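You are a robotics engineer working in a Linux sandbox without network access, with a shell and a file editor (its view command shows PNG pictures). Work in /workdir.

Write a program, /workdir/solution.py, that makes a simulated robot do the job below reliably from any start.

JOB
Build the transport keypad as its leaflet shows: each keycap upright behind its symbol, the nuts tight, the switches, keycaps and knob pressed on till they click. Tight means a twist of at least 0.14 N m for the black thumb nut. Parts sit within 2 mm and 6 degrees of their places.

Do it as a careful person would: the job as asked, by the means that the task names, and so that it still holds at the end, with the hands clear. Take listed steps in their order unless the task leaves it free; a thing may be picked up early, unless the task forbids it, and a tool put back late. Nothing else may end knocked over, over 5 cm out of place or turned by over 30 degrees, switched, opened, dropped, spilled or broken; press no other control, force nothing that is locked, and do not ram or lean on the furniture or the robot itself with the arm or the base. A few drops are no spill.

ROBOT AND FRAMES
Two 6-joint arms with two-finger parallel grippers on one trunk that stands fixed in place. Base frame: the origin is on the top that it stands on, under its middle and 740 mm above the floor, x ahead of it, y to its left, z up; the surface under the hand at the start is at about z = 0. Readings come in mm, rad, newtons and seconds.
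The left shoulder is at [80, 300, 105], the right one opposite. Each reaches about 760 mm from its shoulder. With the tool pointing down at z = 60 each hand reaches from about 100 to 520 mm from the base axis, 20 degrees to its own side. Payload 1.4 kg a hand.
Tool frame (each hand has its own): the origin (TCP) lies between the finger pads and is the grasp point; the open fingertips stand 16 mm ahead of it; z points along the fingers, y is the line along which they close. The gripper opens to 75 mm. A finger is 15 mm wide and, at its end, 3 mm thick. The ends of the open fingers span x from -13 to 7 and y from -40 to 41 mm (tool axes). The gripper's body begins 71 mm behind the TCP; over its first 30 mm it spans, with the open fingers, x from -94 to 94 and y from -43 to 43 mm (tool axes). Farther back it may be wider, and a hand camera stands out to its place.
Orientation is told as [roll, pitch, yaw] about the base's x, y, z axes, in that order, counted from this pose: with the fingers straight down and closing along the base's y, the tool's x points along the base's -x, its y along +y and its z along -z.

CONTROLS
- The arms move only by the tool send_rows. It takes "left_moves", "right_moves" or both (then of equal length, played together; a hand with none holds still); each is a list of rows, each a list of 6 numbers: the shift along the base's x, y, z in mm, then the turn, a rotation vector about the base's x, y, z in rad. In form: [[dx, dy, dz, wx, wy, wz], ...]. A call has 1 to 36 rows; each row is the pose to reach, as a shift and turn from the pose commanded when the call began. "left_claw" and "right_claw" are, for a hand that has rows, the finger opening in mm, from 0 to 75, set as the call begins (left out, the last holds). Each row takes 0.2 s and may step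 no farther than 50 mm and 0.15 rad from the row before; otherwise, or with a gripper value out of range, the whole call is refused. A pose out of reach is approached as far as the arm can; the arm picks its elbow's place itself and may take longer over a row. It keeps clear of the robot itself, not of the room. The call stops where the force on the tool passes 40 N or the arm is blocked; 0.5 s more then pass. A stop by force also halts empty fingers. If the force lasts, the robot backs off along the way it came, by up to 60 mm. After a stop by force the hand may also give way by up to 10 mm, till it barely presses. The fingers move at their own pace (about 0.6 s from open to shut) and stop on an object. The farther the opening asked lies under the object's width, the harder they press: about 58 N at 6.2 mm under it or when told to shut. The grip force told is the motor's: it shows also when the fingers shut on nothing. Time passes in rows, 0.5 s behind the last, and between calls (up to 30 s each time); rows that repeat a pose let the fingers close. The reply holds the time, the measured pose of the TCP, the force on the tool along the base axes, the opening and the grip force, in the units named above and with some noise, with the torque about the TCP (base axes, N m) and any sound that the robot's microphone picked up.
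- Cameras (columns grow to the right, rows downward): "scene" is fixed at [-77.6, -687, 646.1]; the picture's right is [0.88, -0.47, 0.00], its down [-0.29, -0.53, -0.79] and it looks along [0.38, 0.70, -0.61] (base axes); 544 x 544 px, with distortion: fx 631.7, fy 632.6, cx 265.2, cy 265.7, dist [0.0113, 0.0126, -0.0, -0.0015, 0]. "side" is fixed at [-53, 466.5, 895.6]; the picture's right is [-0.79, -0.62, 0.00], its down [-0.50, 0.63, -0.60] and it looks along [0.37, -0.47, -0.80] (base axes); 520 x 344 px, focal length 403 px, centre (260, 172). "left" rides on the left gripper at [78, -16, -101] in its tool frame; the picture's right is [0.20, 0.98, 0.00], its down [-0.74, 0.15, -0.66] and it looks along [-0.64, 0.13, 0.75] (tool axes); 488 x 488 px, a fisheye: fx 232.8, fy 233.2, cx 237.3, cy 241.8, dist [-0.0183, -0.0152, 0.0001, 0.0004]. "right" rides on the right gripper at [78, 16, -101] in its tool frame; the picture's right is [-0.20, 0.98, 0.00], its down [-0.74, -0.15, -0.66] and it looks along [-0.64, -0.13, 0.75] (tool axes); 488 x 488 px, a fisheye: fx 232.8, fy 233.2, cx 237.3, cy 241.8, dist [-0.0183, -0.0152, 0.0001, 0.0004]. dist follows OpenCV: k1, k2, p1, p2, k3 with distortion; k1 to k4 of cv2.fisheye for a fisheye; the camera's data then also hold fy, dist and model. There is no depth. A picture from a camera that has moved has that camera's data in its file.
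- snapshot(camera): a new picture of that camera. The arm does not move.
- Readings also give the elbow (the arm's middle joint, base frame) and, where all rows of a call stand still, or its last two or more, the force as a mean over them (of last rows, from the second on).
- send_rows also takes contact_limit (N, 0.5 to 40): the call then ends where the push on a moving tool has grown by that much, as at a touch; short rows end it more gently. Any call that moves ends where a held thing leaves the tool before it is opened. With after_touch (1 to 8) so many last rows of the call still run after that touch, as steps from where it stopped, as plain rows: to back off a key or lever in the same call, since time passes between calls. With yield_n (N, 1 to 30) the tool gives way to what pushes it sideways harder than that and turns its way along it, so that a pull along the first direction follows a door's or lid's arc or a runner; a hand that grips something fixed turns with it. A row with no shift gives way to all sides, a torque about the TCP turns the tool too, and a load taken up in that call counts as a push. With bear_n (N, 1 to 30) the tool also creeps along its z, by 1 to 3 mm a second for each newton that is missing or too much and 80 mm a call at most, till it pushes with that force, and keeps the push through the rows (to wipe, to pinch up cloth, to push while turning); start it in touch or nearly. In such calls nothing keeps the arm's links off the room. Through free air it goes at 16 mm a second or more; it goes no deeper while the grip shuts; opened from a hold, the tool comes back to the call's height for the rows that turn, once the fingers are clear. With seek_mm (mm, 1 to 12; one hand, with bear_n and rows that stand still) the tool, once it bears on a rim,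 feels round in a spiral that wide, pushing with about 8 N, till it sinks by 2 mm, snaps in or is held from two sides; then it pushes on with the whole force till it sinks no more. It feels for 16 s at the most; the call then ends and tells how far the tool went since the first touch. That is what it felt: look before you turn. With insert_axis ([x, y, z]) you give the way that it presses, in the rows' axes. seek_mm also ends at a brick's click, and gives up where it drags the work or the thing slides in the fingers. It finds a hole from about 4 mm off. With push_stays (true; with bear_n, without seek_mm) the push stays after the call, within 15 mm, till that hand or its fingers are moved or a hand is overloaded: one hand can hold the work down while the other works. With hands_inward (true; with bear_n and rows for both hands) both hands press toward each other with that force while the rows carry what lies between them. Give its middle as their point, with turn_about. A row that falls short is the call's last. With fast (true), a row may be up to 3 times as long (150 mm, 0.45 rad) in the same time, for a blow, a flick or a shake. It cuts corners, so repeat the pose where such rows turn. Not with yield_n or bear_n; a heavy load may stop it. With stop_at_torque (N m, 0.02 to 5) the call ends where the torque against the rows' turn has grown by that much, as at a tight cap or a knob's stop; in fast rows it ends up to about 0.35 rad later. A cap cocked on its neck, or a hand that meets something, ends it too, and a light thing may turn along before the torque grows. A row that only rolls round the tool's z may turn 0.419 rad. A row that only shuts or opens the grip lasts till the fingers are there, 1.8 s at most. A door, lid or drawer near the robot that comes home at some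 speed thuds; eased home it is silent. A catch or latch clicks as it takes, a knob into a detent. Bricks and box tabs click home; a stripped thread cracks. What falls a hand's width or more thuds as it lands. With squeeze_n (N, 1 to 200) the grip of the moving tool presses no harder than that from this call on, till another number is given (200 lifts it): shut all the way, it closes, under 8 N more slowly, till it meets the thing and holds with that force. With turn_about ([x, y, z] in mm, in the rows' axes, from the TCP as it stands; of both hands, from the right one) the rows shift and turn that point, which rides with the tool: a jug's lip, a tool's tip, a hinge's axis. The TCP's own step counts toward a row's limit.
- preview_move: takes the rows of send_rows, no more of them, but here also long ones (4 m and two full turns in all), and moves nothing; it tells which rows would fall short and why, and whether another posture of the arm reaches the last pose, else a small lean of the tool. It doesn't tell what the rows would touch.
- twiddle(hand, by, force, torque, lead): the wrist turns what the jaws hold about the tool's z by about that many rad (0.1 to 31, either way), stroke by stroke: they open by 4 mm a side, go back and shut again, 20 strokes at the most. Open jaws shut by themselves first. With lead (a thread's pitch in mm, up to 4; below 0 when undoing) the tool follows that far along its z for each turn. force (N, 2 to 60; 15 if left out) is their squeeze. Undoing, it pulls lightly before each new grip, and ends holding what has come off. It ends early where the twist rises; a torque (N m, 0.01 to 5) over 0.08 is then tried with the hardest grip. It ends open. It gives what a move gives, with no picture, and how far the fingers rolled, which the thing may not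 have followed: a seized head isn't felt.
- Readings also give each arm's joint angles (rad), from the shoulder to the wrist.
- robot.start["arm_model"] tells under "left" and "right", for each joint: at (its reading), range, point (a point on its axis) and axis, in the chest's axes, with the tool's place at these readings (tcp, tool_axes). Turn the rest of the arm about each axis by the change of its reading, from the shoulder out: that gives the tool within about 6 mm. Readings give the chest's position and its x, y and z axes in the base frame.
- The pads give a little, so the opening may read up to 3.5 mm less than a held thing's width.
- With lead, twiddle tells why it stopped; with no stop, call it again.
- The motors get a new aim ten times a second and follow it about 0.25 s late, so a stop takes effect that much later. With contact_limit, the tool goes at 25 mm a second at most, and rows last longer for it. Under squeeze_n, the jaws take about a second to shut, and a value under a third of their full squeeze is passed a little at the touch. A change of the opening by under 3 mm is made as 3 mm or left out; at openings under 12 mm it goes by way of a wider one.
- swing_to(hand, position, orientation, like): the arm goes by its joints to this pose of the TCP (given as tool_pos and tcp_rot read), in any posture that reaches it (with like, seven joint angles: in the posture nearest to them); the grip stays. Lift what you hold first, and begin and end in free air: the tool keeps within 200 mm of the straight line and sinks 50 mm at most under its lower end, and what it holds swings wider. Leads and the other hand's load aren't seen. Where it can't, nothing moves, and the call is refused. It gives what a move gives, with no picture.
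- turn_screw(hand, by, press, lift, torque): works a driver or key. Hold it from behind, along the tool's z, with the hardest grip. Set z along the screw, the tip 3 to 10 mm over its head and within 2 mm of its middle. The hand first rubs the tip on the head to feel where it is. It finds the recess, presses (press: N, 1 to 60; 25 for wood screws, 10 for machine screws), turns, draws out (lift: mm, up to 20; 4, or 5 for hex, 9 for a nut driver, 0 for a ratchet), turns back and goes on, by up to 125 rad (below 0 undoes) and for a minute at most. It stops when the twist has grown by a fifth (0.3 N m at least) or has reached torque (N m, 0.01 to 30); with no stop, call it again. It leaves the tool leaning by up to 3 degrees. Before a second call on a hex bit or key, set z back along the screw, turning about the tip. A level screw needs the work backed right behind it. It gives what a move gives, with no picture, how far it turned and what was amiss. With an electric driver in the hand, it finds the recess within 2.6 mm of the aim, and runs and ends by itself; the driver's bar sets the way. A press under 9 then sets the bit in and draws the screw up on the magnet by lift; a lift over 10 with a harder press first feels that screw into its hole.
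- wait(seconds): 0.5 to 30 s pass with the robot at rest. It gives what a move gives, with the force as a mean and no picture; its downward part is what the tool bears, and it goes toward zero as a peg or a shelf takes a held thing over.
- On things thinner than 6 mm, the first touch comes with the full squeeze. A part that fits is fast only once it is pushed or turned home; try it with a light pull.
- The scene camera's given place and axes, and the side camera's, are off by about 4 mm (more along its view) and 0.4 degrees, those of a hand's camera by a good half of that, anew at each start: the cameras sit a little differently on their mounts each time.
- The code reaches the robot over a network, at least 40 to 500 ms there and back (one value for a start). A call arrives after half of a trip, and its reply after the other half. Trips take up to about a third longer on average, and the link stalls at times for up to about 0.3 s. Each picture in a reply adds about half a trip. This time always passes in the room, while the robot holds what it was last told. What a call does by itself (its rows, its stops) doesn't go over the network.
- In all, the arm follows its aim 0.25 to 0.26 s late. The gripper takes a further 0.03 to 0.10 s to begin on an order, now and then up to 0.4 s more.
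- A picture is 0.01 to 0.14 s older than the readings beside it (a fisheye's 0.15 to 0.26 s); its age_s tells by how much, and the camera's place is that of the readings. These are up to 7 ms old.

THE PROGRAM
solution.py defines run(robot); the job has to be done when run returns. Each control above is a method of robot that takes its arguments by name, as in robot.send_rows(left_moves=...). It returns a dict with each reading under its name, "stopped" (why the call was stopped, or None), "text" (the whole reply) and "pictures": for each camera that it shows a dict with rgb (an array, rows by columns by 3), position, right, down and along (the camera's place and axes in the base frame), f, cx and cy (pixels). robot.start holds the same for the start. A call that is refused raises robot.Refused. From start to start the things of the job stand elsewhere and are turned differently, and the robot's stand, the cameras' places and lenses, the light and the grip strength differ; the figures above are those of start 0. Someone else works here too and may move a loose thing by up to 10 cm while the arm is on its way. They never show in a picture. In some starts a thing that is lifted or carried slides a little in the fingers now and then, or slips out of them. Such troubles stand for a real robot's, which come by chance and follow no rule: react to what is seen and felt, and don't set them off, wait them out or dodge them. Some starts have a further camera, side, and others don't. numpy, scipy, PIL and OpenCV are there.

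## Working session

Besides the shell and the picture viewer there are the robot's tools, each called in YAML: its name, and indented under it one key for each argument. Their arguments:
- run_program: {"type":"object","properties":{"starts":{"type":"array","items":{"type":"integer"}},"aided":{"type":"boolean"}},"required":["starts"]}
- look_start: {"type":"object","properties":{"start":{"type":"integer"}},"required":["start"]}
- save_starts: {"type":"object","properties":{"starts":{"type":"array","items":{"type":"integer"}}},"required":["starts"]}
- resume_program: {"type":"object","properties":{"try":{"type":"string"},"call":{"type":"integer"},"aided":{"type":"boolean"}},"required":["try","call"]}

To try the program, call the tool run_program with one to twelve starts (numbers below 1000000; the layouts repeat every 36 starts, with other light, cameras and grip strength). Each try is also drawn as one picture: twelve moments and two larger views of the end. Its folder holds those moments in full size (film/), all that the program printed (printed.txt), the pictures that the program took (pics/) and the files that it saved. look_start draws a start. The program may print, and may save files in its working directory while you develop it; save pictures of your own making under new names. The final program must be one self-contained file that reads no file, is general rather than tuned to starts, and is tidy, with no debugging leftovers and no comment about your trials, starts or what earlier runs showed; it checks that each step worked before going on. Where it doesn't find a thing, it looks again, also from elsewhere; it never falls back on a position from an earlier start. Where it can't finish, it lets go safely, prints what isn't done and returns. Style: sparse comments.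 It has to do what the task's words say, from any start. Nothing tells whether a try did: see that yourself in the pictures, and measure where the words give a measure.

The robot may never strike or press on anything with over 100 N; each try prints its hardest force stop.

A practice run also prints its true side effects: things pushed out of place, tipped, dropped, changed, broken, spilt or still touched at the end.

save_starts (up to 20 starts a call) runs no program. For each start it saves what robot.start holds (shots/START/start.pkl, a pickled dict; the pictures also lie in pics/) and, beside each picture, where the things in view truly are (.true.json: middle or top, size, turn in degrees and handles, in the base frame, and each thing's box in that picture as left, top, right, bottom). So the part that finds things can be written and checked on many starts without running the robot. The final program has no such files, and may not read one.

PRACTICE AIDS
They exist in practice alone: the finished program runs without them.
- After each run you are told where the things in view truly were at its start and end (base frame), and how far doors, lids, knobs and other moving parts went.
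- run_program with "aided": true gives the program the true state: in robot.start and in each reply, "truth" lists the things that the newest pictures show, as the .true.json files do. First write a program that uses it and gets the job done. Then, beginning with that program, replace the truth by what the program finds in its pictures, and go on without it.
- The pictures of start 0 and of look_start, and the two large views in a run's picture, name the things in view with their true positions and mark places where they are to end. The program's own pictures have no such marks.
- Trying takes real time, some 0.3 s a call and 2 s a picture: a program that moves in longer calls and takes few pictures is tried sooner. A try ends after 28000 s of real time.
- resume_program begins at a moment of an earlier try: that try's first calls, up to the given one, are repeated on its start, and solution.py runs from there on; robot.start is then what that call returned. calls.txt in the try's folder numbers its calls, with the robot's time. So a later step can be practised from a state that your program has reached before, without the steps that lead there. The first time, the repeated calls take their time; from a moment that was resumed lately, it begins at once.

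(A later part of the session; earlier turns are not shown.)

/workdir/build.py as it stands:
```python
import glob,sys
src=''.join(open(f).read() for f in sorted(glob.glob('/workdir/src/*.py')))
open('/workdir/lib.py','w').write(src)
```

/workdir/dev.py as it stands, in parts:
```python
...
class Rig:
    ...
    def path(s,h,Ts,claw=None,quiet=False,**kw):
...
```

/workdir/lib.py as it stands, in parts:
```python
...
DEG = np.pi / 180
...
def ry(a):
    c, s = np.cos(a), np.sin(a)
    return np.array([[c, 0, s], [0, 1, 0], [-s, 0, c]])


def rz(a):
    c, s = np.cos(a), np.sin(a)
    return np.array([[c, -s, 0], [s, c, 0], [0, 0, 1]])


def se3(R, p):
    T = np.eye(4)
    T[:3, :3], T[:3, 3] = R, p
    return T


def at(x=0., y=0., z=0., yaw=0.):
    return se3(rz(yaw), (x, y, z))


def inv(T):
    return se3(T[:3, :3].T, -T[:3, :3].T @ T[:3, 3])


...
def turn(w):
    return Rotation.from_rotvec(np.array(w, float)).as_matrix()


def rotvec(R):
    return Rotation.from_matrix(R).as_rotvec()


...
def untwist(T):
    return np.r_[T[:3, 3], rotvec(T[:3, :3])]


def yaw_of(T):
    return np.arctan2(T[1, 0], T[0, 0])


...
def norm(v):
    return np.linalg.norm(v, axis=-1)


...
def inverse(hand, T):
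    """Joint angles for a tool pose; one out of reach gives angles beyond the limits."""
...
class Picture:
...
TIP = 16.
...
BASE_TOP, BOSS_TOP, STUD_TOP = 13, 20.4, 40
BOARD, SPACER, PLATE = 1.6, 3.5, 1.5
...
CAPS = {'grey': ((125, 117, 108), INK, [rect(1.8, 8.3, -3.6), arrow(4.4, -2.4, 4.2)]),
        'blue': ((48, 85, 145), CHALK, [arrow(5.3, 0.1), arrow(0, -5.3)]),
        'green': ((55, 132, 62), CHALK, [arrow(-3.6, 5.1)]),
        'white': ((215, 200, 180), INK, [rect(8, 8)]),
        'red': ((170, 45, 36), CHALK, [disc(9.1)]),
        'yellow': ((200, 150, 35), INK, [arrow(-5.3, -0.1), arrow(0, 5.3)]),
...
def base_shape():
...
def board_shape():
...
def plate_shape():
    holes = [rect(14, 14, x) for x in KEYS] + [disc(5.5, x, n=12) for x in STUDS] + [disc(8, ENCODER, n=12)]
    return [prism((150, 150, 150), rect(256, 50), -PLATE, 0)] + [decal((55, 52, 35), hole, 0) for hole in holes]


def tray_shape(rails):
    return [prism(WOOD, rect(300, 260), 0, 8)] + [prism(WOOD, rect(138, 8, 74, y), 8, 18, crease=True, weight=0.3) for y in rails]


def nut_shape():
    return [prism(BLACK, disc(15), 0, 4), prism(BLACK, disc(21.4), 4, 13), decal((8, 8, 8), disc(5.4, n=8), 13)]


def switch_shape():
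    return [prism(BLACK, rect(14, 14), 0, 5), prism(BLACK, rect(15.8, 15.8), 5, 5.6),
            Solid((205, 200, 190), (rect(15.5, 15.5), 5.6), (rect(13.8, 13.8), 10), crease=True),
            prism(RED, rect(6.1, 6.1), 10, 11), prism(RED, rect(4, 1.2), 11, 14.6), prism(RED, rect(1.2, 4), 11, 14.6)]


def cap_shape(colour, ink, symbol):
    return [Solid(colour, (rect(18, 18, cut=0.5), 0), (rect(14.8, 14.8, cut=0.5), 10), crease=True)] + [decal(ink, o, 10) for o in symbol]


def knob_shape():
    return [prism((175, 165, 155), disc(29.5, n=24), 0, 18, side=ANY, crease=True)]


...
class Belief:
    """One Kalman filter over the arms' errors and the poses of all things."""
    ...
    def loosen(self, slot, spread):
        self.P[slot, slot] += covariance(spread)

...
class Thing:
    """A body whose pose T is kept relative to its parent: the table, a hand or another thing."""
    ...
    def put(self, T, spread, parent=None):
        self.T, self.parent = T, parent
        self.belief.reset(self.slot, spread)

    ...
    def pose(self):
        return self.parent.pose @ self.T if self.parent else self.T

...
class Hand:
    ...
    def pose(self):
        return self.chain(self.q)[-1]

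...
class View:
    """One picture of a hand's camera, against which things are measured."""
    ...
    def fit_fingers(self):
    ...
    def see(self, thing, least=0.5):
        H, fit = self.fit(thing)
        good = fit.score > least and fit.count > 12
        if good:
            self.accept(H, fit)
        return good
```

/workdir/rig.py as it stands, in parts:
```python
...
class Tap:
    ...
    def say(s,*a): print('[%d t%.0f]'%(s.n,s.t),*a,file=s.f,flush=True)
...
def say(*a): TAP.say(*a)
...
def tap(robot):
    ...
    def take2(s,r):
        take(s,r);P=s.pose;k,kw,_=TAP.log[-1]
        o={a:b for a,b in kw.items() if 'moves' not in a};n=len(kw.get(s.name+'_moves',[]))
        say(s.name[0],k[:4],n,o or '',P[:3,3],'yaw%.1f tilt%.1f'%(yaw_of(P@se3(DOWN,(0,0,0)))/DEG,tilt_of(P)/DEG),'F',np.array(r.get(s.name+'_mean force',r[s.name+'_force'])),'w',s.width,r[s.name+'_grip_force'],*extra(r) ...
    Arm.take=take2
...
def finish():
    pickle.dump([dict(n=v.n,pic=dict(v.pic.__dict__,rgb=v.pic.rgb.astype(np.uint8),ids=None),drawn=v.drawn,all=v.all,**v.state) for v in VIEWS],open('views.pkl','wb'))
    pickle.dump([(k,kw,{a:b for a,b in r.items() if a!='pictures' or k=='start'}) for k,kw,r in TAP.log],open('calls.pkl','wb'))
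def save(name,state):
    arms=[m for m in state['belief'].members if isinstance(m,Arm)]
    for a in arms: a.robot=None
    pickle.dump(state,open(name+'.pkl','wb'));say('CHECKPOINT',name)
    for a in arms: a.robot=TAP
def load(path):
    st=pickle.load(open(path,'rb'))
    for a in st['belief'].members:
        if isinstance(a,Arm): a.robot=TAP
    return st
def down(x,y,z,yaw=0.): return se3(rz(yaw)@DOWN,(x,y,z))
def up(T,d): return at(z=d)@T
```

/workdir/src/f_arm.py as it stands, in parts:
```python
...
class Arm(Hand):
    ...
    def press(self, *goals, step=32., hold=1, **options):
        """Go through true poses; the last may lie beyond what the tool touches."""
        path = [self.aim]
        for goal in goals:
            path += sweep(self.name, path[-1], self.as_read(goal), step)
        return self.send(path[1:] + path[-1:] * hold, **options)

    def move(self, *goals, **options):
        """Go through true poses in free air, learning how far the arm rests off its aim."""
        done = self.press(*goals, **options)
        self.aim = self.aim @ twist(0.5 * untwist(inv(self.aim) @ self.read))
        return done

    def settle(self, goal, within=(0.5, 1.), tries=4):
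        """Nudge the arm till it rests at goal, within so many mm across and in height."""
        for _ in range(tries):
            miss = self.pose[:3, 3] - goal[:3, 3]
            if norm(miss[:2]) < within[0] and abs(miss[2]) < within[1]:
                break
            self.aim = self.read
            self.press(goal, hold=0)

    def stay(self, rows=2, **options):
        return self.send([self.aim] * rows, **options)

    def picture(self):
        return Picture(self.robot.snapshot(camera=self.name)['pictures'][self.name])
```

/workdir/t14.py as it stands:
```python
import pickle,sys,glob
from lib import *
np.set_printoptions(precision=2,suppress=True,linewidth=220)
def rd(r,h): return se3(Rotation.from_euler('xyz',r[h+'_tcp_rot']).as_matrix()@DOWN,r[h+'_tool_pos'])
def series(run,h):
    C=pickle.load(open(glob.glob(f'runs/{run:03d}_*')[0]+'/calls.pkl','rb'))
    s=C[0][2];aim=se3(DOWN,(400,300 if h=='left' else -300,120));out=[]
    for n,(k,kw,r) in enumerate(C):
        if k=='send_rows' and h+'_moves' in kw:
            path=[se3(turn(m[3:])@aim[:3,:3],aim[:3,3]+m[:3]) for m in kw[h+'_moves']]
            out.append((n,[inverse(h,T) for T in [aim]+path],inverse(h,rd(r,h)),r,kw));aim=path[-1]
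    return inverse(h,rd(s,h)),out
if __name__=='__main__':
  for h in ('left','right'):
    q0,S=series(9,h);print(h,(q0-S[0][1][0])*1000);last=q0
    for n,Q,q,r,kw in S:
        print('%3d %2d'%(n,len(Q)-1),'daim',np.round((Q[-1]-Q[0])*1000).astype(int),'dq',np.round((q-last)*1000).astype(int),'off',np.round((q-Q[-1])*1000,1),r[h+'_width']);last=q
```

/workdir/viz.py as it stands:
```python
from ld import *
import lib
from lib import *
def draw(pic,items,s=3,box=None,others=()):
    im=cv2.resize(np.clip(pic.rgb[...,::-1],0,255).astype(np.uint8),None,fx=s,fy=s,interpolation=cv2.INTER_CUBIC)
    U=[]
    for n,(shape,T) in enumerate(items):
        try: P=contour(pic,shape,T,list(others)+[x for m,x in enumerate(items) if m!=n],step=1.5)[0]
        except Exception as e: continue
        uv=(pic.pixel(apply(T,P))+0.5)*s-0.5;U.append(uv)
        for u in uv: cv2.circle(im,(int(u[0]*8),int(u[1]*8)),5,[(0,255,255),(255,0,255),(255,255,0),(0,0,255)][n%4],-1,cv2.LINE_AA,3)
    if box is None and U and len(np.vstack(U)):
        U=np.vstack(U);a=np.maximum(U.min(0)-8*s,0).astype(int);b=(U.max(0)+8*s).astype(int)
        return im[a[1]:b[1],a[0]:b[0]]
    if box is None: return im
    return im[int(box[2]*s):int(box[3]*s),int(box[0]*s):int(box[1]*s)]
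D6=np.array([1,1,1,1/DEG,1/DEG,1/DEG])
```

```bash
cd /workdir; ls -l --time-style=full-iso runs/010_*/ | cut -c30-; cat > t15.py <<'E'
import pickle,sys,glob
from lib import *
from t14 import rd
np.set_printoptions(precision=1,suppress=True,linewidth=220,sign=' ')
for d in sorted(glob.glob('runs/010_*')):
    C=pickle.load(open(d+'/calls.pkl','rb'));last=rd(C[0][2],'left');aim=last
    for n,(k,kw,r) in enumerate(C[1:],1):
        T=rd(r,'left');m=np.array(kw['left_moves'][-1] if 'left_moves' in kw else [0.]*6)
        a2=se3(turn(m[3:])@aim[:3,:3],aim[:3,3]+m[:3])
        print(n,k[:4],len(kw.get('left_moves',[])),'cmd',m[:3],'err',T[:3,3]-last[:3,3]-m[:3],'off',T[:3,3]-a2[:3,3],'qoff',(inverse('left',T)-inverse('left',a2))*1000,r['time']);last=T;aim=a2
E
python t15.py
```

```text
289 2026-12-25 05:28:50.804468982 +0000 calls.pkl
144 1970-01-01 00:00:00.000000000 +0000 calls.txt
096 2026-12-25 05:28:59.904468574 +0000 film
375 1970-01-01 00:00:00.000000000 +0000 film.png
171 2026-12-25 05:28:50.800468983 +0000 out.txt
096 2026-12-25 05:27:34.800472396 +0000 ov
096 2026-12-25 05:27:34.063417536 +0000 pics
  0 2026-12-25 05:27:34.040472430 +0000 printed.txt
732 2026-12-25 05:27:33.500423677 +0000 solution.py
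  5 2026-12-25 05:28:50.804307040 +0000 views.pkl



371 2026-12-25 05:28:49.024469062 +0000 calls.pkl
144 1970-01-01 00:00:00.000000000 +0000 calls.txt
096 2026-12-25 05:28:59.068468611 +0000 film
318 1970-01-01 00:00:00.000000000 +0000 film.png
175 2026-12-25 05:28:49.012469063 +0000 out.txt
096 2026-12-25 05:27:33.756472443 +0000 ov
096 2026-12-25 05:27:32.515450943 +0000 pics
  0 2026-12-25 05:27:32.397889194 +0000 printed.txt
732 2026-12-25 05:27:31.865409834 +0000 solution.py
  5 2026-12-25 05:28:49.016469063 +0000 views.pkl
1 send 14 cmd [-147.6 -266.3   -2.4] err [-1.   0.9 -2.3] off [-1.   0.9 -2.3] qoff [ 1.7  2.7  7.1 -2.4 -5.4 -6.7] 3.4
2 wait 0 cmd [ 0.  0.  0.] err [ 0.  0.  0.] off [-1.   0.9 -2.3] qoff [ 1.7  2.7  7.1 -2.4 -5.4 -6.7] 4.5
3 wait 0 cmd [ 0.  0.  0.] err [ 0.  0.  0.] off [-1.   0.9 -2.3] qoff [ 1.7  2.7  7.1 -2.4 -5.4 -6.7] 5.6
4 wait 0 cmd [ 0.  0.  0.] err [ 0.  0.  0.] off [-1.   0.9 -2.3] qoff [ 1.7  2.7  7.1 -2.4 -5.4 -6.7] 6.7
5 wait 0 cmd [ 0.  0.  0.] err [ 0.  0.  0.] off [-1.   0.9 -2.3] qoff [ 1.7  2.7  7.1 -2.4 -5.4 -6.7] 7.8
6 send 1 cmd [ 0.  0.  0.] err [ 0.  0.  0.] off [-1.   0.9 -2.3] qoff [ 1.7  2.7  7.1 -2.4 -5.4 -6.7] 8.6
7 send 1 cmd [ 0.  0.  0.] err [ 0.  0.  0.] off [-1.   0.9 -2.3] qoff [ 1.7  2.7  7.1 -2.4 -5.4 -6.7] 9.4
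8 send 1 cmd [ 0.  0.  0.] err [ 0.  0.  0.] off [-1.   0.9 -2.3] qoff [ 1.7  2.7  7.1 -2.4 -5.4 -6.7] 10.2
9 send 1 cmd [ 0.3  0.8  0. ] err [-0.4 -0.8  0. ] off [-1.4  0.1 -2.3] qoff [-0.8  4.   5.4 -1.9 -5.4 -4.2] 11.0
10 send 1 cmd [ 0.3 -1.3  0. ] err [-0.   1.   0.4] off [-1.5  1.1 -1.9] qoff [ 0.3 -0.4  9.3 -2.8 -3.9 -5.3] 11.8
11 send 1 cmd [ 0.9  0.4  0. ] err [-0.4 -0.5  0.6] off [-1.9  0.5 -1.3] qoff [-0.8 -1.6  8.5 -2.3 -5.3 -2.2] 12.7
12 send 1 cmd [-0.5  0.6  0. ] err [ 0.2 -1.   0. ] off [-1.6 -0.4 -1.3] qoff [-2.8  0.7  5.1 -2.5 -3.8 -0.2] 13.4
13 send 1 cmd [ 0.4  0.3  0. ] err [ 0.1 -0.1  0. ] off [-1.5 -0.5 -1.3] qoff [-2.7  1.3  4.2 -2.3 -3.8 -0.3] 14.2
14 send 1 cmd [ 0.   0.5  0. ] err [ 0.4  0.1 -0.1] off [-1.1 -0.5 -1.4] qoff [-1.7  2.   3.7 -2.5 -3.8 -0.3] 15.0
15 send 1 cmd [-0.7 -0.2  0. ] err [ 0.2 -0.  -0.1] off [-0.9 -0.5 -1.5] qoff [-1.4  2.9  2.9 -2.6 -3.8 -1.6] 15.8
16 send 1 cmd [-0.5  0.6 -1.5] err [ 0.1  0.1  0.4] off [-0.8 -0.4 -1.1] qoff [-0.4  4.2 -0.   0.4 -5.3 -3.6] 16.6
17 send 1 cmd [ 0.  -0.3 -1.5] err [-0.1  0.4  0.5] off [-1.  -0.  -0.6] qoff [-0.6  4.1 -1.8  3.9 -3.9 -3.4] 17.5
18 send 1 cmd [-0.8 -0.3 -1.5] err [-0.4  0.3 -0.1] off [-1.4  0.2 -0.7] qoff [-1.   2.2  1.   2.8 -4.  -3. ] 18.3
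19 send 1 cmd [ 0.  -0.3 -1.5] err [ 0.1 -0.1  1.5] off [-1.3  0.1  0.8] qoff [-1.2  0.1 -2.4  5.6 -3.8 -3.8] 19.1
20 send 1 cmd [ 1.3  1.  -1.5] err [ 0.2 -0.7 -0.5] off [-1.1 -0.6  0.3] qoff [-1.2  0.9 -1.6  2.4 -5.1 -0.8] 19.9
21 send 1 cmd [-2.7 -1.9 -1.5] err [ 0.7  0.3  0. ] off [-0.4 -0.3  0.3] qoff [ 0.4  1.4 -2.4  2.1 -4.3 -3.4] 20.7
22 send 1 cmd [-0.2 -0.4 -1.5] err [-0.5  0.7 -0.6] off [-0.9  0.4 -0.3] qoff [ 0.4  0.1  1.9  1.2 -3.8 -3.4] 21.5
23 send 2 cmd [  0.   0.  10.] err [ 0.  -1.3 -2.4] off [-0.9 -0.9 -2.7] qoff [ -2.3   1.8   8.9 -10.2  -3.6  -2.7] 22.5
24 send 3 cmd [ 0.2  0.2  0. ] err [-0.  -0.2  0. ] off [-0.9 -1.1 -2.7] qoff [ -2.2   1.4   9.4 -11.1  -4.2  -0.8] 23.7
25 send 3 cmd [ 2.1 -1.1  0. ] err [-0.3  0.5  2.5] off [-1.2 -0.6 -0.2] qoff [-1.7 -6.2  9.  -8.2 -4.6 -0.3] 24.9
26 send 3 cmd [-0.4  2.   0. ] err [ 0.6 -1.8  0. ] off [-0.6 -2.4 -0.2] qoff [-3.9  0.9 -0.4 -5.8 -4.6  1.9] 26.1
27 send 3 cmd [ 0.6  0.7  0. ] err [-0.7 -0.2 -0.2] off [-1.4 -2.6 -0.4] qoff [-6.4  0.9  0.4 -5.1 -3.3  4.4] 27.3
28 send 3 cmd [-0.5 -1.6  0. ] err [-0.7  0.7  0.1] off [-2.1 -1.9 -0.3] qoff [-6.6 -2.9  5.  -5.9 -3.3  2.6] 28.5
29 send 3 cmd [ 0.2  0.1  0. ] err [ 0.7  0.7 -0.2] off [-1.3 -1.2 -0.5] qoff [-2.9 -2.   5.1 -5.5 -4.8  0.9] 29.7
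30 send 3 cmd [-1.2 -0.7  0. ] err [ 1.   0.5  0. ] off [-0.3 -0.7 -0.5] qoff [-0.7 -1.8  4.4 -6.4 -3.3 -3.3] 30.9
31 send 3 cmd [-0.1 -0.9 -1.5] err [-0.5  0.5  0.7] off [-0.8 -0.1  0.2] qoff [-0.1 -3.6  4.4 -3.3 -4.8 -3.8] 32.1
32 send 3 cmd [-0.1  0.1 -1.5] err [-0.2  0.2  0.5] off [-1.   0.1  0.7] qoff [-0.8 -3.4  2.1  0.3 -3.5 -3.2] 33.4
33 send 3 cmd [ 0.  -0.5 -1.5] err [-0.   0.2  1.4] off [-1.1  0.3  2.1] qoff [-0.5 -4.3 -2.3  5.6 -3.5 -3.5] 34.5
34 send 3 cmd [ 0.6  0.9 -1.5] err [-0.2 -1.  -0.4] off [-1.3 -0.7  1.7] qoff [-2.7 -1.8 -4.   4.8 -3.5 -1.3] 35.8
35 send 3 cmd [ 0.3 -0.8 -1.5] err [-0.3  0.2  0.9] off [-1.6 -0.5  2.6] qoff [-3.1 -6.1 -2.1  4.4 -3.3 -0.9] 37.0
36 send 3 cmd [ 0.7 -0.5 -1.5] err [ 0.1  0.2  0. ] off [-1.5 -0.3  2.6] qoff [-2.6 -6.6 -1.4  4.3 -3.3 -1.4] 38.2
37 send 3 cmd [ 0.9 -1.1 -1.5] err [-0.1  0.2 -0.2] off [-1.6 -0.1  2.4] qoff [-1.7 -6.1 -1.   4.6 -4.8 -2.3] 39.4
38 send 2 cmd [  0.   0.  10.] err [-0.3  0.4 -4. ] off [-1.9  0.3 -1.6] qoff [ -1.5  -6.3  15.3 -10.1  -4.9  -1.5] 40.4
39 send 6 cmd [ 0.9 -0.   0. ] err [ 0.8 -1.3  2.3] off [-1.1 -1.   0.7] qoff [-1.9 -7.   6.5 -7.  -5.1  0.9] 42.2
40 send 6 cmd [-1.2 -0.3  0. ] err [ 0.7 -0.1  0. ] off [-0.4 -1.1  0.7] qoff [-0.6 -4.5  3.1 -6.1 -5.1 -2.3] 44.0
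41 send 6 cmd [ 0.1  0.3  0. ] err [-0.1 -0.3  0. ] off [-0.4 -1.4  0.7] qoff [-1.2 -3.8  2.2 -5.9 -5.1 -1.7] 45.8
42 send 6 cmd [-1.  -1.1  0. ] err [-0.2  0.4  0.1] off [-0.6 -1.   0.8] qoff [-1.  -5.6  4.2 -6.1 -5.1 -2. ] 47.6
43 send 6 cmd [ 0.2 -0.5  0. ] err [ 0.   0.6 -0.1] off [-0.6 -0.4  0.7] qoff [ 0.  -7.3  7.  -7.1 -5.1 -3. ] 49.4
44 send 6 cmd [ 0.2  0.8  0. ] err [-0.2 -0.7  0. ] off [-0.9 -1.1  0.7] qoff [-1.6 -5.9  5.1 -6.6 -5.1 -1.3] 51.2
45 send 6 cmd [-1.6  0.3  0. ] err [ 0.7  0.  -0.8] off [-0.1 -1.  -0.1] qoff [-0.9 -0.4  0.9 -4.3 -3.2 -3.1] 53.0
46 send 6 cmd [ 1.2 -0.3 -1.5] err [-0.9  0.5  1. ] off [-1.1 -0.5  0.9] qoff [-2.  -4.4  2.3 -1.8 -3.3 -2. ] 54.8
47 send 6 cmd [-0.8  0.8 -1.5] err [-0.3  0.5 -1.1] off [-1.3  0.  -0.2] qoff [-0.9  0.6  1.1  2.2 -4.6 -2.1] 56.6
48 send 6 cmd [ 0.3  0.9 -1.5] err [ 0.1 -0.8  0.5] off [-1.2 -0.8  0.3] qoff [-2.7  1.9 -3.1  3.7 -3.   0.7] 58.4
49 send 6 cmd [-0.3 -1.5 -1.5] err [-0.2  1.   1.2] off [-1.4  0.2  1.5] qoff [-0.7 -2.9 -1.3  5.3 -4.3 -2.3] 60.2
50 send 6 cmd [-0.1 -0.4 -1.5] err [ 0.7 -0.3  0. ] off [-0.6 -0.   1.5] qoff [-0.2 -4.9  0.7  0.4 -3.2 -3.8] 62.0
51 send 6 cmd [ 0.8  0.2 -1.5] err [-0.3 -0.4  0.7] off [-0.9 -0.4  2.2] qoff [-1.5 -4.6 -2.5  3.3 -3.3 -2.5] 63.8
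52 send 6 cmd [-1.6 -1.2 -1.5] err [ 1.1  1.1 -0.2] off [ 0.2  0.7  2. ] qoff [ 2.8 -5.  -1.2  2.4 -3.2 -6.8] 65.6
53 send 2 cmd [  0.   0.  10.] err [ 0.5 -0.4 -2.4] off [ 0.7  0.3 -0.4] qoff [ 3.2 -2.1  4.4 -6.1 -3.2 -7.2] 66.6
54 send 2 cmd [  0.   0.  15.] err [-0.6  0.2 -1.1] off [ 0.1  0.5 -1.5] qoff [ 2.7 -2.6  9.8 -9.  -4.1 -6.7] 67.6
55 send 5 cmd [  0.   0. -15.] err [-0.4  0.1  2.9] off [-0.3  0.6  1.4] qoff [ 1.9 -3.6 -0.3  2.2 -4.1 -6.9] 69.2
56 send 2 cmd [  0.   0.  15.] err [-1.2  0.1 -2.4] off [-1.5  0.7 -1. ] qoff [-0.7 -5.1 11.3 -5.8 -3.6 -4.3] 70.2
57 send 5 cmd [  0.   0. -15.] err [ 0.5 -0.5  2.8] off [-1.   0.2  1.8] qoff [-0.1 -4.5 -0.7  3.5 -4.1 -2.9] 71.8
58 send 2 cmd [  0.   0.  15.] err [ 0.6 -0.2 -2.9] off [-0.4 -0.  -1.1] qoff [ 0.4 -4.4 10.3 -9.7 -3.2 -3.4] 72.9
59 send 5 cmd [  0.   0. -15.] err [-0.7  0.6  2.4] off [-1.1  0.6  1.3] qoff [-0.2 -3.1 -0.4  4.7 -2.9 -2.8] 74.5
1 send 14 cmd [-147.4 -266.2   -1.9] err [-0.1 -0.3 -0.8] off [-0.1 -0.3 -0.8] qoff [ 0.1  5.7 -3.6  2.7 -2.5 -3.1] 3.5
2 wait 0 cmd [ 0.  0.  0.] err [ 0.  0.  0.] off [-0.1 -0.3 -0.8] qoff [ 0.8  7.  -4.9  4.1 -4.  -3.9] 4.6
3 wait 0 cmd [ 0.  0.  0.] err [ 0.  0.  0.] off [-0.1 -0.3 -0.8] qoff [ 0.8  7.  -4.9  4.1 -4.  -3.9] 5.7
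4 wait 0 cmd [ 0.  0.  0.] err [-0.1  0.   0. ] off [-0.2 -0.3 -0.8] qoff [ 0.6  6.7 -4.6  4.  -4.  -3.6] 6.8
5 wait 0 cmd [ 0.  0.  0.] err [ 0.  0.  0.] off [-0.2 -0.3 -0.8] qoff [ 0.6  6.7 -4.6  4.  -4.  -3.6] 7.9
6 send 1 cmd [ 0.  0.  0.] err [ 0.  0.  0.] off [-0.2 -0.3 -0.8] qoff [ 0.6  6.7 -4.6  4.  -4.  -3.6] 8.8
7 send 1 cmd [ 0.  0.  0.] err [ 0.  0.  0.] off [-0.2 -0.3 -0.8] qoff [ 0.6  6.7 -4.6  4.  -4.  -3.6] 9.6
8 send 1 cmd [ 0.  0.  0.] err [ 0.  0.  0.] off [-0.2 -0.3 -0.8] qoff [ 0.6  6.7 -4.6  4.  -4.  -3.6] 10.4
9 send 1 cmd [ 0.3  0.8  0. ] err [-0.7 -0.   0. ] off [-0.9 -0.3 -0.8] qoff [-1.   4.8 -2.   3.3 -4.  -2. ] 11.2
10 send 1 cmd [ 0.3 -1.3  0. ] err [-0.6  1.2  0. ] off [-1.6  0.9 -0.8] qoff [-0.1 -0.4  5.   1.5 -4.  -2.9] 12.0
11 send 1 cmd [ 0.9  0.4  0. ] err [-0.4 -0.5  0.2] off [-2.   0.3 -0.6] qoff [-2.3 -0.5  4.1  1.8 -3.2 -0.7] 12.9
12 send 1 cmd [-0.5  0.6  0. ] err [ 0.5 -0.5  0.1] off [-1.4 -0.1 -0.5] qoff [-1.5  0.9  1.8  1.2 -4.5 -1.5] 13.7
13 send 1 cmd [ 0.4  0.3  0. ] err [ 0.3  0.4 -0.1] off [-1.1  0.3 -0.6] qoff [-0.5  1.9  0.9  2.6 -3.2 -1.5] 14.5
14 send 1 cmd [ 0.   0.5  0. ] err [-0.2 -0.7  0. ] off [-1.3 -0.5 -0.6] qoff [-2.5  3.6 -1.4  3.2 -3.2 -0.5] 15.3
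15 send 1 cmd [-0.7 -0.2  0. ] err [-0.2 -0.1 -0.5] off [-1.5 -0.6 -1.1] qoff [-3.1  3.7  0.5  1.3 -3.2  0.1] 16.2
16 send 1 cmd [-0.5  0.6 -1.5] err [ 1.2 -0.2  1.2] off [-0.3 -0.8  0.1] qoff [-0.9  7.2 -9.   7.2 -3.2 -2.1] 17.0
17 send 1 cmd [ 0.  -0.3 -1.5] err [-1.3  0.3  0.4] off [-1.7 -0.5  0.5] qoff [-3.4  3.1 -5.1  7.4 -3.2 -1.6] 17.8
18 send 1 cmd [-0.8 -0.3 -1.5] err [ 1.3  0.5  0.4] off [-0.4 -0.1  0.9] qoff [ 0.9  3.3 -6.9  7.6 -4.5 -3.9] 18.6
19 send 1 cmd [ 0.  -0.3 -1.5] err [ 0.3 -0.3  0. ] off [-0.1 -0.4  0.9] qoff [ 0.3  3.7 -7.9  6.8 -3.  -3.3] 19.5
20 send 1 cmd [ 1.3  1.  -1.5] err [-1.   0.6 -0.7] off [-1.1  0.2  0.2] qoff [-0.2  2.7 -3.1  6.6 -3.9 -1.8] 20.4
21 send 1 cmd [-2.7 -1.9 -1.5] err [ 0.1  0.1 -0.5] off [-1.   0.3 -0.3] qoff [-0.   3.1 -1.7  4.7 -4.  -4. ] 21.3
22 send 1 cmd [-0.2 -0.4 -1.5] err [-0.  -0.2  0. ] off [-1.   0.1 -0.3] qoff [-0.4  0.7  1.1  1.4 -3.8 -2.6] 22.1
23 send 2 cmd [  0.   0.  10.] err [ 0.1 -0.3 -2. ] off [-0.9 -0.2 -2.3] qoff [-0.7  2.   7.3 -6.1 -3.8 -2.3] 23.2
24 send 3 cmd [ 0.2  0.2  0. ] err [ 0.6 -0.7  0.8] off [-0.3 -0.9 -1.5] qoff [-1.2  2.3  3.2 -5.7 -2.8 -1.8] 24.4
25 send 3 cmd [ 2.1 -1.1  0. ] err [-1.3  0.3  1.1] off [-1.6 -0.6 -0.4] qoff [-3.3 -5.5  8.9 -7.2 -3.3 -0.7] 25.6
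26 send 3 cmd [-0.4  2.   0. ] err [ 1.3 -1.4 -0.1] off [-0.3 -2.  -0.5] qoff [-3.2 -0.8  2.7 -8.5 -3.1  1.2] 26.9
27 send 3 cmd [ 0.6  0.7  0. ] err [-0.8  0.4 -0.6] off [-1.2 -1.6 -1.1] qoff [-3.7  0.4  4.1 -6.3 -4.1  1.7] 28.1
28 send 3 cmd [-0.5 -1.6  0. ] err [ 0.3  1.2  0.2] off [-0.9 -0.4 -0.9] qoff [-1.6 -3.5  8.2 -7.8 -2.6 -2.4] 29.3
29 send 3 cmd [ 0.2  0.1  0. ] err [-0.2 -0.2  0. ] off [-1.  -0.6 -0.9] qoff [-2.4 -3.3  8.  -7.7 -2.6 -1.6] 30.5
30 send 3 cmd [-1.2 -0.7  0. ] err [ 0.5 -0.7  0.5] off [-0.5 -1.3 -0.4] qoff [-2.3 -0.4  2.1 -5.5 -3.3 -2.7] 31.8
31 send 3 cmd [-0.1 -0.9 -1.5] err [ 0.2  1.   1.3] off [-0.3 -0.2  0.9] qoff [-0.  -3.2  0.7 -1.3 -3.3 -4.9] 33.0
32 send 3 cmd [-0.1  0.1 -1.5] err [ 0.5  0.   1.2] off [ 0.2 -0.2  2.1] qoff [ 0.8 -3.  -4.5  3.  -2.5 -3.8] 34.2
33 send 3 cmd [ 0.  -0.5 -1.5] err [-0.3  0.3  0.9] off [-0.2  0.1  3. ] qoff [ 0.7 -4.9 -5.5  6.  -2.5 -3.7] 35.5
34 send 3 cmd [ 0.6  0.9 -1.5] err [-0.8 -0.4 -1.5] off [-1.  -0.3  1.5] qoff [-2.  -3.6 -1.2  2.5 -2.  -1. ] 36.7
35 send 3 cmd [ 0.3 -0.8 -1.5] err [ 0.1  0.7  0.6] off [-0.9  0.4  2.1] qoff [ 0.1 -7.1  1.2  2.1 -3.3 -3.1] 37.9
36 send 3 cmd [ 0.7 -0.5 -1.5] err [-0.3  0.1  0.9] off [-1.2  0.5  3. ] qoff [-0.8 -9.1  0.1  4.5 -2.5 -2.2] 39.1
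37 send 3 cmd [ 0.9 -1.1 -1.5] err [-0.6  0.3 -0.8] off [-1.8  0.8  2.2] qoff [-1.7 -9.2  3.7  3.3 -2.  -1.2] 40.4
38 send 2 cmd [  0.   0.  10.] err [ 1.3 -0.9 -1.5] off [-0.5 -0.1  0.7] qoff [-0.1 -6.9  6.2 -5.9 -3.1 -2.9] 41.4
39 send 6 cmd [ 0.9 -0.   0. ] err [-0.9 -0.2  0.1] off [-1.4 -0.3  0.8] qoff [ -2.5 -11.5  11.7  -9.6  -2.9  -0.5] 43.2
40 send 6 cmd [-1.2 -0.3  0. ] err [ 1.  -0.5  0.6] off [-0.4 -0.8  1.4] qoff [-1.1 -7.3  3.7 -5.8 -2.8 -1.9] 45.1
41 send 6 cmd [ 0.1  0.3  0. ] err [ 0.2 -0.3 -0.1] off [-0.1 -1.1  1.3] qoff [-1.1 -5.9  2.1 -5.7 -2.8 -1.9] 46.9
42 send 6 cmd [-1.  -1.1  0. ] err [ 0.3  0.7  0. ] off [ 0.2 -0.4  1.3] qoff [ 0.7 -7.3  4.  -6.2 -2.8 -3.7] 48.7
43 send 6 cmd [ 0.2 -0.5  0. ] err [-0.3  0.4 -0.2] off [-0.1  0.   1.1] qoff [ 0.2 -7.7  5.4 -5.6 -1.5 -3.2] 50.5
44 send 6 cmd [ 0.2  0.8  0. ] err [ 0.4 -1.1 -0.5] off [ 0.2 -1.1  0.6] qoff [-0.3 -2.2  0.3 -4.7 -3.  -2.7] 52.4
45 send 6 cmd [-1.6  0.3  0. ] err [ 0.7  0.9 -1.3] off [ 1.  -0.1 -0.7] qoff [ 3.1  2.5 -0.2 -3.2 -3.5 -7.1] 54.2
46 send 6 cmd [ 1.2 -0.3 -1.5] err [-1.6  0.8  0.5] off [-0.7  0.7 -0.2] qoff [ 1.5 -2.2  4.5 -1.2 -4.3 -5.5] 56.0
47 send 6 cmd [-0.8  0.8 -1.5] err [ 0.2 -0.3 -0.1] off [-0.4  0.4 -0.3] qoff [ 0.7  2.7 -1.5  3.6 -2.5 -4.7] 57.8
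48 send 6 cmd [ 0.3  0.9 -1.5] err [-0.2  0.4 -1.2] off [-0.6  0.8 -1.5] qoff [ 1.4  0.7  5.9 -1.8 -2.5 -1.4] 59.7
49 send 6 cmd [-0.3 -1.5 -1.5] err [-0.9 -0.4  1.6] off [-1.5  0.4  0.1] qoff [-1.6 -2.6  3.7  0.9 -2.3 -2.4] 61.5
50 send 6 cmd [-0.1 -0.4 -1.5] err [ 0.4  0.1  1.4] off [-1.   0.6  1.5] qoff [-0.2 -4.3  0.2  3.9 -2.8 -3.8] 63.3
51 send 6 cmd [ 0.8  0.2 -1.5] err [ 0.  -0.4  0. ] off [-1.   0.2  1.5] qoff [-0.8 -6.1  2.2  0.8 -2.6 -1.2] 65.1
52 send 6 cmd [-1.6 -1.2 -1.5] err [ 0.8  0.9 -0.5] off [-0.2  1.1  1. ] qoff [ 2.6 -3.7  1.4  2.1 -2.8 -5.6] 66.9
53 send 2 cmd [  0.   0.  10.] err [ 0.3 -1.  -2.1] off [ 0.1  0.1 -1.1] qoff [ 1.6 -3.1  8.5 -9.3 -3.2 -4.6] 68.0
54 send 2 cmd [  0.   0.  15.] err [ 0.5 -0.4  0.7] off [ 0.6 -0.3 -0.4] qoff [ 1.9 -3.5  6.  -9.1 -3.  -4.9] 69.0
55 send 5 cmd [  0.   0. -15.] err [-1.8  0.9  0.9] off [-1.2  0.6  0.5] qoff [-0.4 -4.7  4.7 -0.2 -2.8 -2.6] 70.6
56 send 2 cmd [  0.   0.  15.] err [ 1.4  0.8 -2.1] off [ 0.2  1.4 -1.6] qoff [ 5.4 -2.6 10.7 -6.4 -5.1 -3.4] 71.6
57 send 5 cmd [  0.   0. -15.] err [-0.4 -0.5  1.5] off [-0.2  0.9 -0.1] qoff [ 3.2 -2.1  4.  -0.8 -4.3 -3.2] 73.3
58 send 2 cmd [  0.   0.  15.] err [-0.4  0.3 -3.3] off [-0.6  1.2 -3.4] qoff [  2.5  -2.2  17.4 -11.9  -3.8  -4.5] 74.3
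59 send 5 cmd [  0.   0. -15.] err [ 0.3 -0.9  5.5] off [-0.3  0.3  2.1] qoff [ 1.8 -3.4 -3.4  5.  -4.1 -1.8] 75.9
```

```bash
cd /workdir && python - <<'E'
import re
s=open('src/f_arm.py').read()
old=s[s.index("    def settle(self"):s.index("    def stay(self")]
new='''    def steer(self, goal, gain=(0.9, 0.9, 0.9), **options):
        """A step to goal that makes up for where the arm rests. No gain in height keeps up a push."""
        lag = rotvec(self.read[:3, :3] @ self.aim[:3, :3].T)
        self.aim = se3(turn(0.7 * lag) @ self.aim[:3, :3], self.aim[:3, 3] + (self.read - self.aim)[:3, 3] * gain)
        return self.press(goal, **{'hold': 0, **options})

    def miss(self, goal, span=0.):
        """How far the tool is off goal: across, at up to span from it, and in height."""
        d = (self.pose - goal)[:3, 3]
        return norm(d[:2]) + span * abs(rotvec(self.pose[:3, :3] @ goal[:3, :3].T)[2]), d[2]

    def settle(self, goal, across=0.5, height=1., span=0., tries=6):
        for _ in range(tries):
            miss = self.miss(goal, span)
            if miss[0] < across and abs(miss[1]) < height:
                break
            self.steer(goal)

'''
s=s.replace(old,new)
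open('src/f_arm.py','w').write(s)
s=open('rig.py').read()
s=s.replace("'w',s.width,","'Tz',r[s.name+'_ft_torque'][2],'w',s.width,")
open('rig.py','w').write(s)
E
python build.py; cat > solution.py <<'E'
import sys; sys.path.insert(0,'/workdir')
from rig import *
START=int(os.getcwd().split('start')[-1]) if 'start' in os.getcwd() else 0
def run(robot):
  robot=tap(robot);say(os.getcwd())
  try:
    b=Belief();L,R=Arm(robot,b,'left'),Arm(robot,b,'right');th=[]
    def mk(kind,shape,T,sp): t=Thing(b,kind,shape);t.put(T,sp);th.append(t);return t
    flat=(3,3,.1,.001,.001,.03)
    base=mk('base',base_shape(),at(314,-1,0,154*DEG),flat)
    tray=mk('tray',tray_shape(()),at(335,-285,0,-4*DEG),flat)
    rack=mk('rack',tray_shape((-65,65)),at(341,267,0,0),flat)
    plate=mk('plate',plate_shape(),at(379,267,19.5,-90*DEG),(3,3,.2,.002,.002,.03))
    board=mk('board',board_shape(),se3(rz(162*DEG)@ry(-5*DEG),(488,269,13)),(4,4,4,.05,.05,.03))
    nuts=[mk('nut',nut_shape(),at(x,y,8),flat) for x,y in((437,-205),(436,-249))]
    sw=[mk('switch',switch_shape(),at(x,y,8,a*DEG),flat) for x,y,a in((291,351,0),(291,295,0),(291,239,0),(291,183,0),(231,323,0),(242,282,-15),(231,211,0))]
    caps=[mk(k,cap_shape(*CAPS[k]),at(x,y,8,a*DEG),flat) for k,(x,y,a) in zip(CAPS,((252,-225,-94),(320,-257,-94),(252,-343,-21),(312,-369,-94),(343,-199,-34),(248,-280,-94),(316,-313,-94)))]
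    knob=mk('knob',knob_shape(),at(406,-350,8),flat)
    ST=dict(belief=b,L=L,R=R,th=th)
    for a in(L,R): say('fingers',View(a,th,Picture(robot.start['pictures'][a.name])).fit_fingers().score)
    def look(a,*ts):
        v=View(a,th);return [v.see(t) for t in ts]
    for T in (down(400,290,100),down(450,280,70),down(400,260,70,1.4),down(330,250,90,-.6)):
        L.move(T,hold=2);look(L,plate,board)
    look(L,*sw)
    for T in (down(330,60,90,-.6),down(290,-10,70,-2.)):
        L.move(T,hold=2);look(L,base)
    L.move(down(300,300,120))
    for T,ts in ((down(350,-280,120),[tray,*caps,*nuts]),(down(330,-60,110,.3),[base]),(down(290,40,70,1.5),[base]),(down(330,0,60,-.45),[base])):
        R.move(T,hold=2);look(R,*ts)
    G=lambda x,y,z,yaw: base.pose@down(x,y,z,yaw)
    R.move(G(0,0,13+TIP+25,np.pi),claw=55,hold=2);look(R,base)
    R.move(G(0,0,13+TIP+2,np.pi),step=10);R.settle(G(0,0,13+TIP+1,np.pi),1,1)
    R.stay(5,claw=0)
    base.put(inv(R.pose)@base.pose,(1,1,1,.02,.02,.03),R)
    goal=at(265,-10,0,180*DEG)
    R.move(up(R.pose,25),up(goal,25)@inv(base.T),step=15,hold=2)
    R.press(up(goal,-3)@inv(base.T),step=5,hold=2)
    P=base.pose;R.stay(4,claw=55);base.put(at(P[0,3],P[1,3],0,yaw_of(P)),flat)
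    R.move(up(R.pose,50),hold=2);look(R,base);say('base',untwist(base.pose)*D6)
    R.move(down(300,-300,120))
    def lower(arm,part,seat,entry,end,span=0,across=.5):
        G=lambda z:base.pose@at(z=z)@seat@inv(part.T)
        arm.settle(G(entry+3),across,1.5,span)
        z=arm.miss(G(0))[1]
        while True:
            z-=2.5 if z>entry-5 else 5
            arm.steer(G(z),(.9,.9,0));off=untwist(inv(base.pose@seat)@part.pose)*D6;say('   off',off,'aim z %.1f'%z)
            if off[2]-z>9 or z<end-6: return off[2]<end+2
    for part,seat,below in((board,at(z=BOSS_TOP+BOARD),BOARD+3),(plate,at(z=BOSS_TOP+BOARD+SPACER+PLATE),PLATE+2.5)):
        g=down(10 if part is board else 0,0,-below+TIP,np.pi)
        L.move(up(L.pose,20),down(300,300,90),up(part.pose@g,30),claw=68,hold=2);look(L,part)
        L.move(up(part.pose@g,1),step=10,hold=2);L.settle(part.pose@g,1.5,1)
        L.stay(6,claw=0,squeeze_n=30)
        part.put(inv(L.pose)@part.pose,(1,2,1,.04,.04,.03),L)
        L.move(up(L.pose,45),down(330,200,75),base.pose@at(0,-35,34)@seat@inv(part.T),hold=2);look(L,part,base)
        entry=STUD_TOP+1.6-seat[2,3]
        for k in range(4):
            L.move(base.pose@at(0,0,entry+6)@seat@inv(part.T),hold=2);look(L,part,base)
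            if lower(L,part,seat,entry,0,115,.8): break
        else: return
        L.steer(L.pose);L.stay(4,claw=64);part.put(seat,(.5,.5,.5,.005,.005,.005),base)
        L.move(up(L.pose,40),hold=2);look(L,base,part);say('on base',untwist(part.T)*D6)
    L.move(down(300,300,100))
    save('c1',ST)
    nut=nuts[0];g=down(0,0,5+TIP)
    R.move(up(nut.pose@g,25),claw=40,hold=2);look(R,nut,nuts[1],knob)
    R.move(up(nut.pose@g,1),step=10);R.settle(nut.pose@g,.7,.7);look(R,nut)
    R.stay(6,claw=0,squeeze_n=20)
    T=inv(R.pose)@nut.pose;T[1,3]=0;nut.put(T,(.7,.2,.5,.01,.01,.001),R);look(R,nut)
    a0,a1=np.pi+2.2,np.pi-.6
    seat=at(-115,0,27,a0)
    R.move(up(R.pose,45),base.pose@at(z=23)@seat@inv(nut.T),hold=2);look(R,nut,base,plate)
    lower(R,nut,seat,13,0)
    look(R,nut,base,plate)
    save('c2',ST)
    h=(inv(base.pose)@R.pose)[2,3]
    G=lambda a,z:base.pose@down(-115,0,z,a)
    for k in range(8):
        R.steer(G(a0,h-4),hold=0)
        for a in np.linspace(a0,a1,3)[1:]:
            R.press(G(a,h-4),stop_at_torque=.2)
        P=inv(base.pose)@R.pose;say('stroke',k,P[:3,3]-(-115,0,TIP+5))
        R.steer(R.pose);R.stay(3,claw=34)
        if k==0: nut.put(at(-115,0,P[2,3]-TIP-5),(.3,.3,2,.005,.005,.001),base)
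        b.loosen(nut.slot,(0,0,1,0,0,0));b.loosen(base.slot,(1,1,0,0,0,.01))
        h=nut.T[2,3]+TIP+5
        R.move(G(a0,h));look(R,base,plate,nut);say('nut',nut.T[:3,3],'base',untwist(base.pose)*D6);h=nut.T[2,3]+TIP+5
        R.settle(G(a0,h),.7,1);R.stay(5,claw=0,squeeze_n=20)
    R.stay(3,claw=34);R.move(up(R.pose,40))
  finally: finish()
E
```

```text
(no output)
```

run_program:
  starts: [0,36,72]

```text
start 0: the program ran to its end; ended at 322 s after 208 calls; force stops 0; side effects: none; picture: runs/011_start0/film.png
truly, at the start (base frame, mm): keypad base middle [314.0, -1.0, 20.0], turned 154.0 degrees; circuit board middle [488.0, 269.0, 21.0], turned 162.0 degrees; switch plate middle [379.0, 267.0, 19.0], turned -90.0 degrees; black thumb nut middle [437.0, -205.0, 15.0], turned 101.0 degrees; black thumb nut middle [436.0, -249.0, 15.0], turned 99.0 degrees; key switch middle [291.0, 351.0, 16.0], turned -90.0 degrees; key switch middle [291.0, 295.0, 16.0], turned -90.0 degrees; key switch middle [291.0, 239.0, 16.0], turned -90.0 degrees; key switch middle [291.0, 183.0, 16.0], turned -90.0 degrees; key switch middle [231.0, 323.0, 16.0], turned -90.0 degrees; key switch middle [242.0, 282.0, 16.0], turned 165.0 degrees; key switch middle [231.0, 211.0, 16.0], turned -90.0 degrees; grey keycap middle [252.0, -225.0, 13.0], turned -94.0 degrees; blue keycap middle [320.0, -257.0, 13.0], turned -94.0 degrees; green keycap middle [252.0, -343.0, 13.0], turned -21.0 degrees; white keycap middle [312.0, -369.0, 13.0], turned -94.0 degrees
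truly, at the end (base frame, mm): keypad base middle [266.0, -12.0, 20.0], turned 180.0 degrees; circuit board middle [266.0, -12.0, 30.0], turned -180.0 degrees; switch plate middle [266.0, -12.0, 27.0], turned -180.0 degrees; black thumb nut middle [381.0, -13.0, 37.0], turned -6.0 degrees; black thumb nut middle [436.0, -249.0, 15.0], turned 99.0 degrees; key switch middle [291.0, 351.0, 16.0], turned -90.0 degrees; key switch middle [291.0, 295.0, 16.0], turned -90.0 degrees; key switch middle [291.0, 239.0, 16.0], turned -90.0 degrees; key switch middle [291.0, 183.0, 16.0], turned -90.0 degrees; key switch middle [231.0, 323.0, 16.0], turned -90.0 degrees; key switch middle [242.0, 282.0, 16.0], turned 165.0 degrees; key switch middle [231.0, 211.0, 16.0], turned -90.0 degrees; grey keycap middle [252.0, -225.0, 13.0], turned -94.0 degrees; blue keycap middle [320.0, -257.0, 13.0], turned -94.0 degrees; green keycap middle [252.0, -343.0, 13.0], turned -21.0 degrees; white keycap middle [312.0, -369.0, 13.0], turned -94.0 degrees

start 36: the program ran to its end; ended at 315 s after 210 calls; force stops 0; side effects: none; picture: runs/011_start36/film.png
truly, at the start (base frame, mm): keypad base middle [314.0, -1.0, 20.0], turned 154.0 degrees; circuit board middle [488.0, 269.0, 21.0], turned 162.0 degrees; switch plate middle [379.0, 267.0, 19.0], turned -90.0 degrees; black thumb nut middle [437.0, -205.0, 15.0], turned 101.0 degrees; black thumb nut middle [436.0, -249.0, 15.0], turned 99.0 degrees; key switch middle [291.0, 351.0, 16.0], turned -90.0 degrees; key switch middle [291.0, 295.0, 16.0], turned -90.0 degrees; key switch middle [291.0, 239.0, 16.0], turned -90.0 degrees; key switch middle [291.0, 183.0, 16.0], turned -90.0 degrees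; key switch middle [231.0, 323.0, 16.0], turned -90.0 degrees; key switch middle [242.0, 282.0, 16.0], turned 165.0 degrees; key switch middle [231.0, 211.0, 16.0], turned -90.0 degrees; grey keycap middle [252.0, -225.0, 13.0], turned -94.0 degrees; blue keycap middle [320.0, -257.0, 13.0], turned -94.0 degrees; green keycap middle [252.0, -343.0, 13.0], turned -21.0 degrees; white keycap middle [312.0, -369.0, 13.0], turned -94.0 degrees
truly, at the end (base frame, mm): keypad base middle [269.0, -14.0, 20.0], turned 179.0 degrees; circuit board middle [268.0, -14.0, 30.0], turned 179.0 degrees; switch plate middle [268.0, -14.0, 27.0], turned 179.0 degrees; black thumb nut middle [384.0, -15.0, 37.0], turned -17.0 degrees; black thumb nut middle [436.0, -249.0, 15.0], turned 99.0 degrees; key switch middle [291.0, 351.0, 16.0], turned -90.0 degrees; key switch middle [291.0, 295.0, 16.0], turned -90.0 degrees; key switch middle [291.0, 239.0, 16.0], turned -90.0 degrees; key switch middle [291.0, 183.0, 16.0], turned -90.0 degrees; key switch middle [231.0, 323.0, 16.0], turned -90.0 degrees; key switch middle [242.0, 282.0, 16.0], turned 165.0 degrees; key switch middle [231.0, 211.0, 16.0], turned -90.0 degrees; grey keycap middle [252.0, -225.0, 13.0], turned -94.0 degrees; blue keycap middle [320.0, -257.0, 13.0], turned -94.0 degrees; green keycap middle [252.0, -343.0, 13.0], turned -21.0 degrees; white keycap middle [312.0, -369.0, 13.0], turned -94.0 degrees

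start 72: the program ran to its end; ended at 399 s after 206 calls; force stops 0; side effects: none; picture: runs/011_start72/film.png
truly, at the start (base frame, mm): keypad base middle [314.0, -1.0, 20.0], turned 154.0 degrees; circuit board middle [488.0, 269.0, 21.0], turned 162.0 degrees; switch plate middle [379.0, 267.0, 19.0], turned -90.0 degrees; black thumb nut middle [437.0, -205.0, 15.0], turned 101.0 degrees; black thumb nut middle [436.0, -249.0, 15.0], turned 99.0 degrees; key switch middle [291.0, 351.0, 16.0], turned -90.0 degrees; key switch middle [291.0, 295.0, 16.0], turned -90.0 degrees; key switch middle [291.0, 239.0, 16.0], turned -90.0 degrees; key switch middle [291.0, 183.0, 16.0], turned -90.0 degrees; key switch middle [231.0, 323.0, 16.0], turned -90.0 degrees; key switch middle [242.0, 282.0, 16.0], turned 165.0 degrees; key switch middle [231.0, 211.0, 16.0], turned -90.0 degrees; grey keycap middle [252.0, -225.0, 13.0], turned -94.0 degrees; blue keycap middle [320.0, -257.0, 13.0], turned -94.0 degrees; green keycap middle [252.0, -343.0, 13.0], turned -21.0 degrees; white keycap middle [312.0, -369.0, 13.0], turned -94.0 degrees
truly, at the end (base frame, mm): keypad base middle [266.0, -11.0, 20.0], turned 180.0 degrees; circuit board middle [265.0, -11.0, 30.0], turned 180.0 degrees; switch plate middle [265.0, -11.0, 27.0], turned 180.0 degrees; black thumb nut middle [381.0, -12.0, 37.0], turned -62.0 degrees; black thumb nut middle [436.0, -249.0, 15.0], turned 99.0 degrees; key switch middle [291.0, 351.0, 16.0], turned -90.0 degrees; key switch middle [291.0, 295.0, 16.0], turned -90.0 degrees; key switch middle [291.0, 239.0, 16.0], turned -90.0 degrees; key switch middle [291.0, 183.0, 16.0], turned -90.0 degrees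; key switch middle [231.0, 323.0, 16.0], turned -90.0 degrees; key switch middle [242.0, 282.0, 16.0], turned 165.0 degrees; key switch middle [231.0, 211.0, 16.0], turned -90.0 degrees; grey keycap middle [252.0, -225.0, 13.0], turned -94.0 degrees; blue keycap middle [320.0, -257.0, 13.0], turned -94.0 degrees; green keycap middle [252.0, -343.0, 13.0], turned -21.0 degrees; white keycap middle [312.0, -369.0, 13.0], turned -94.0 degrees
```

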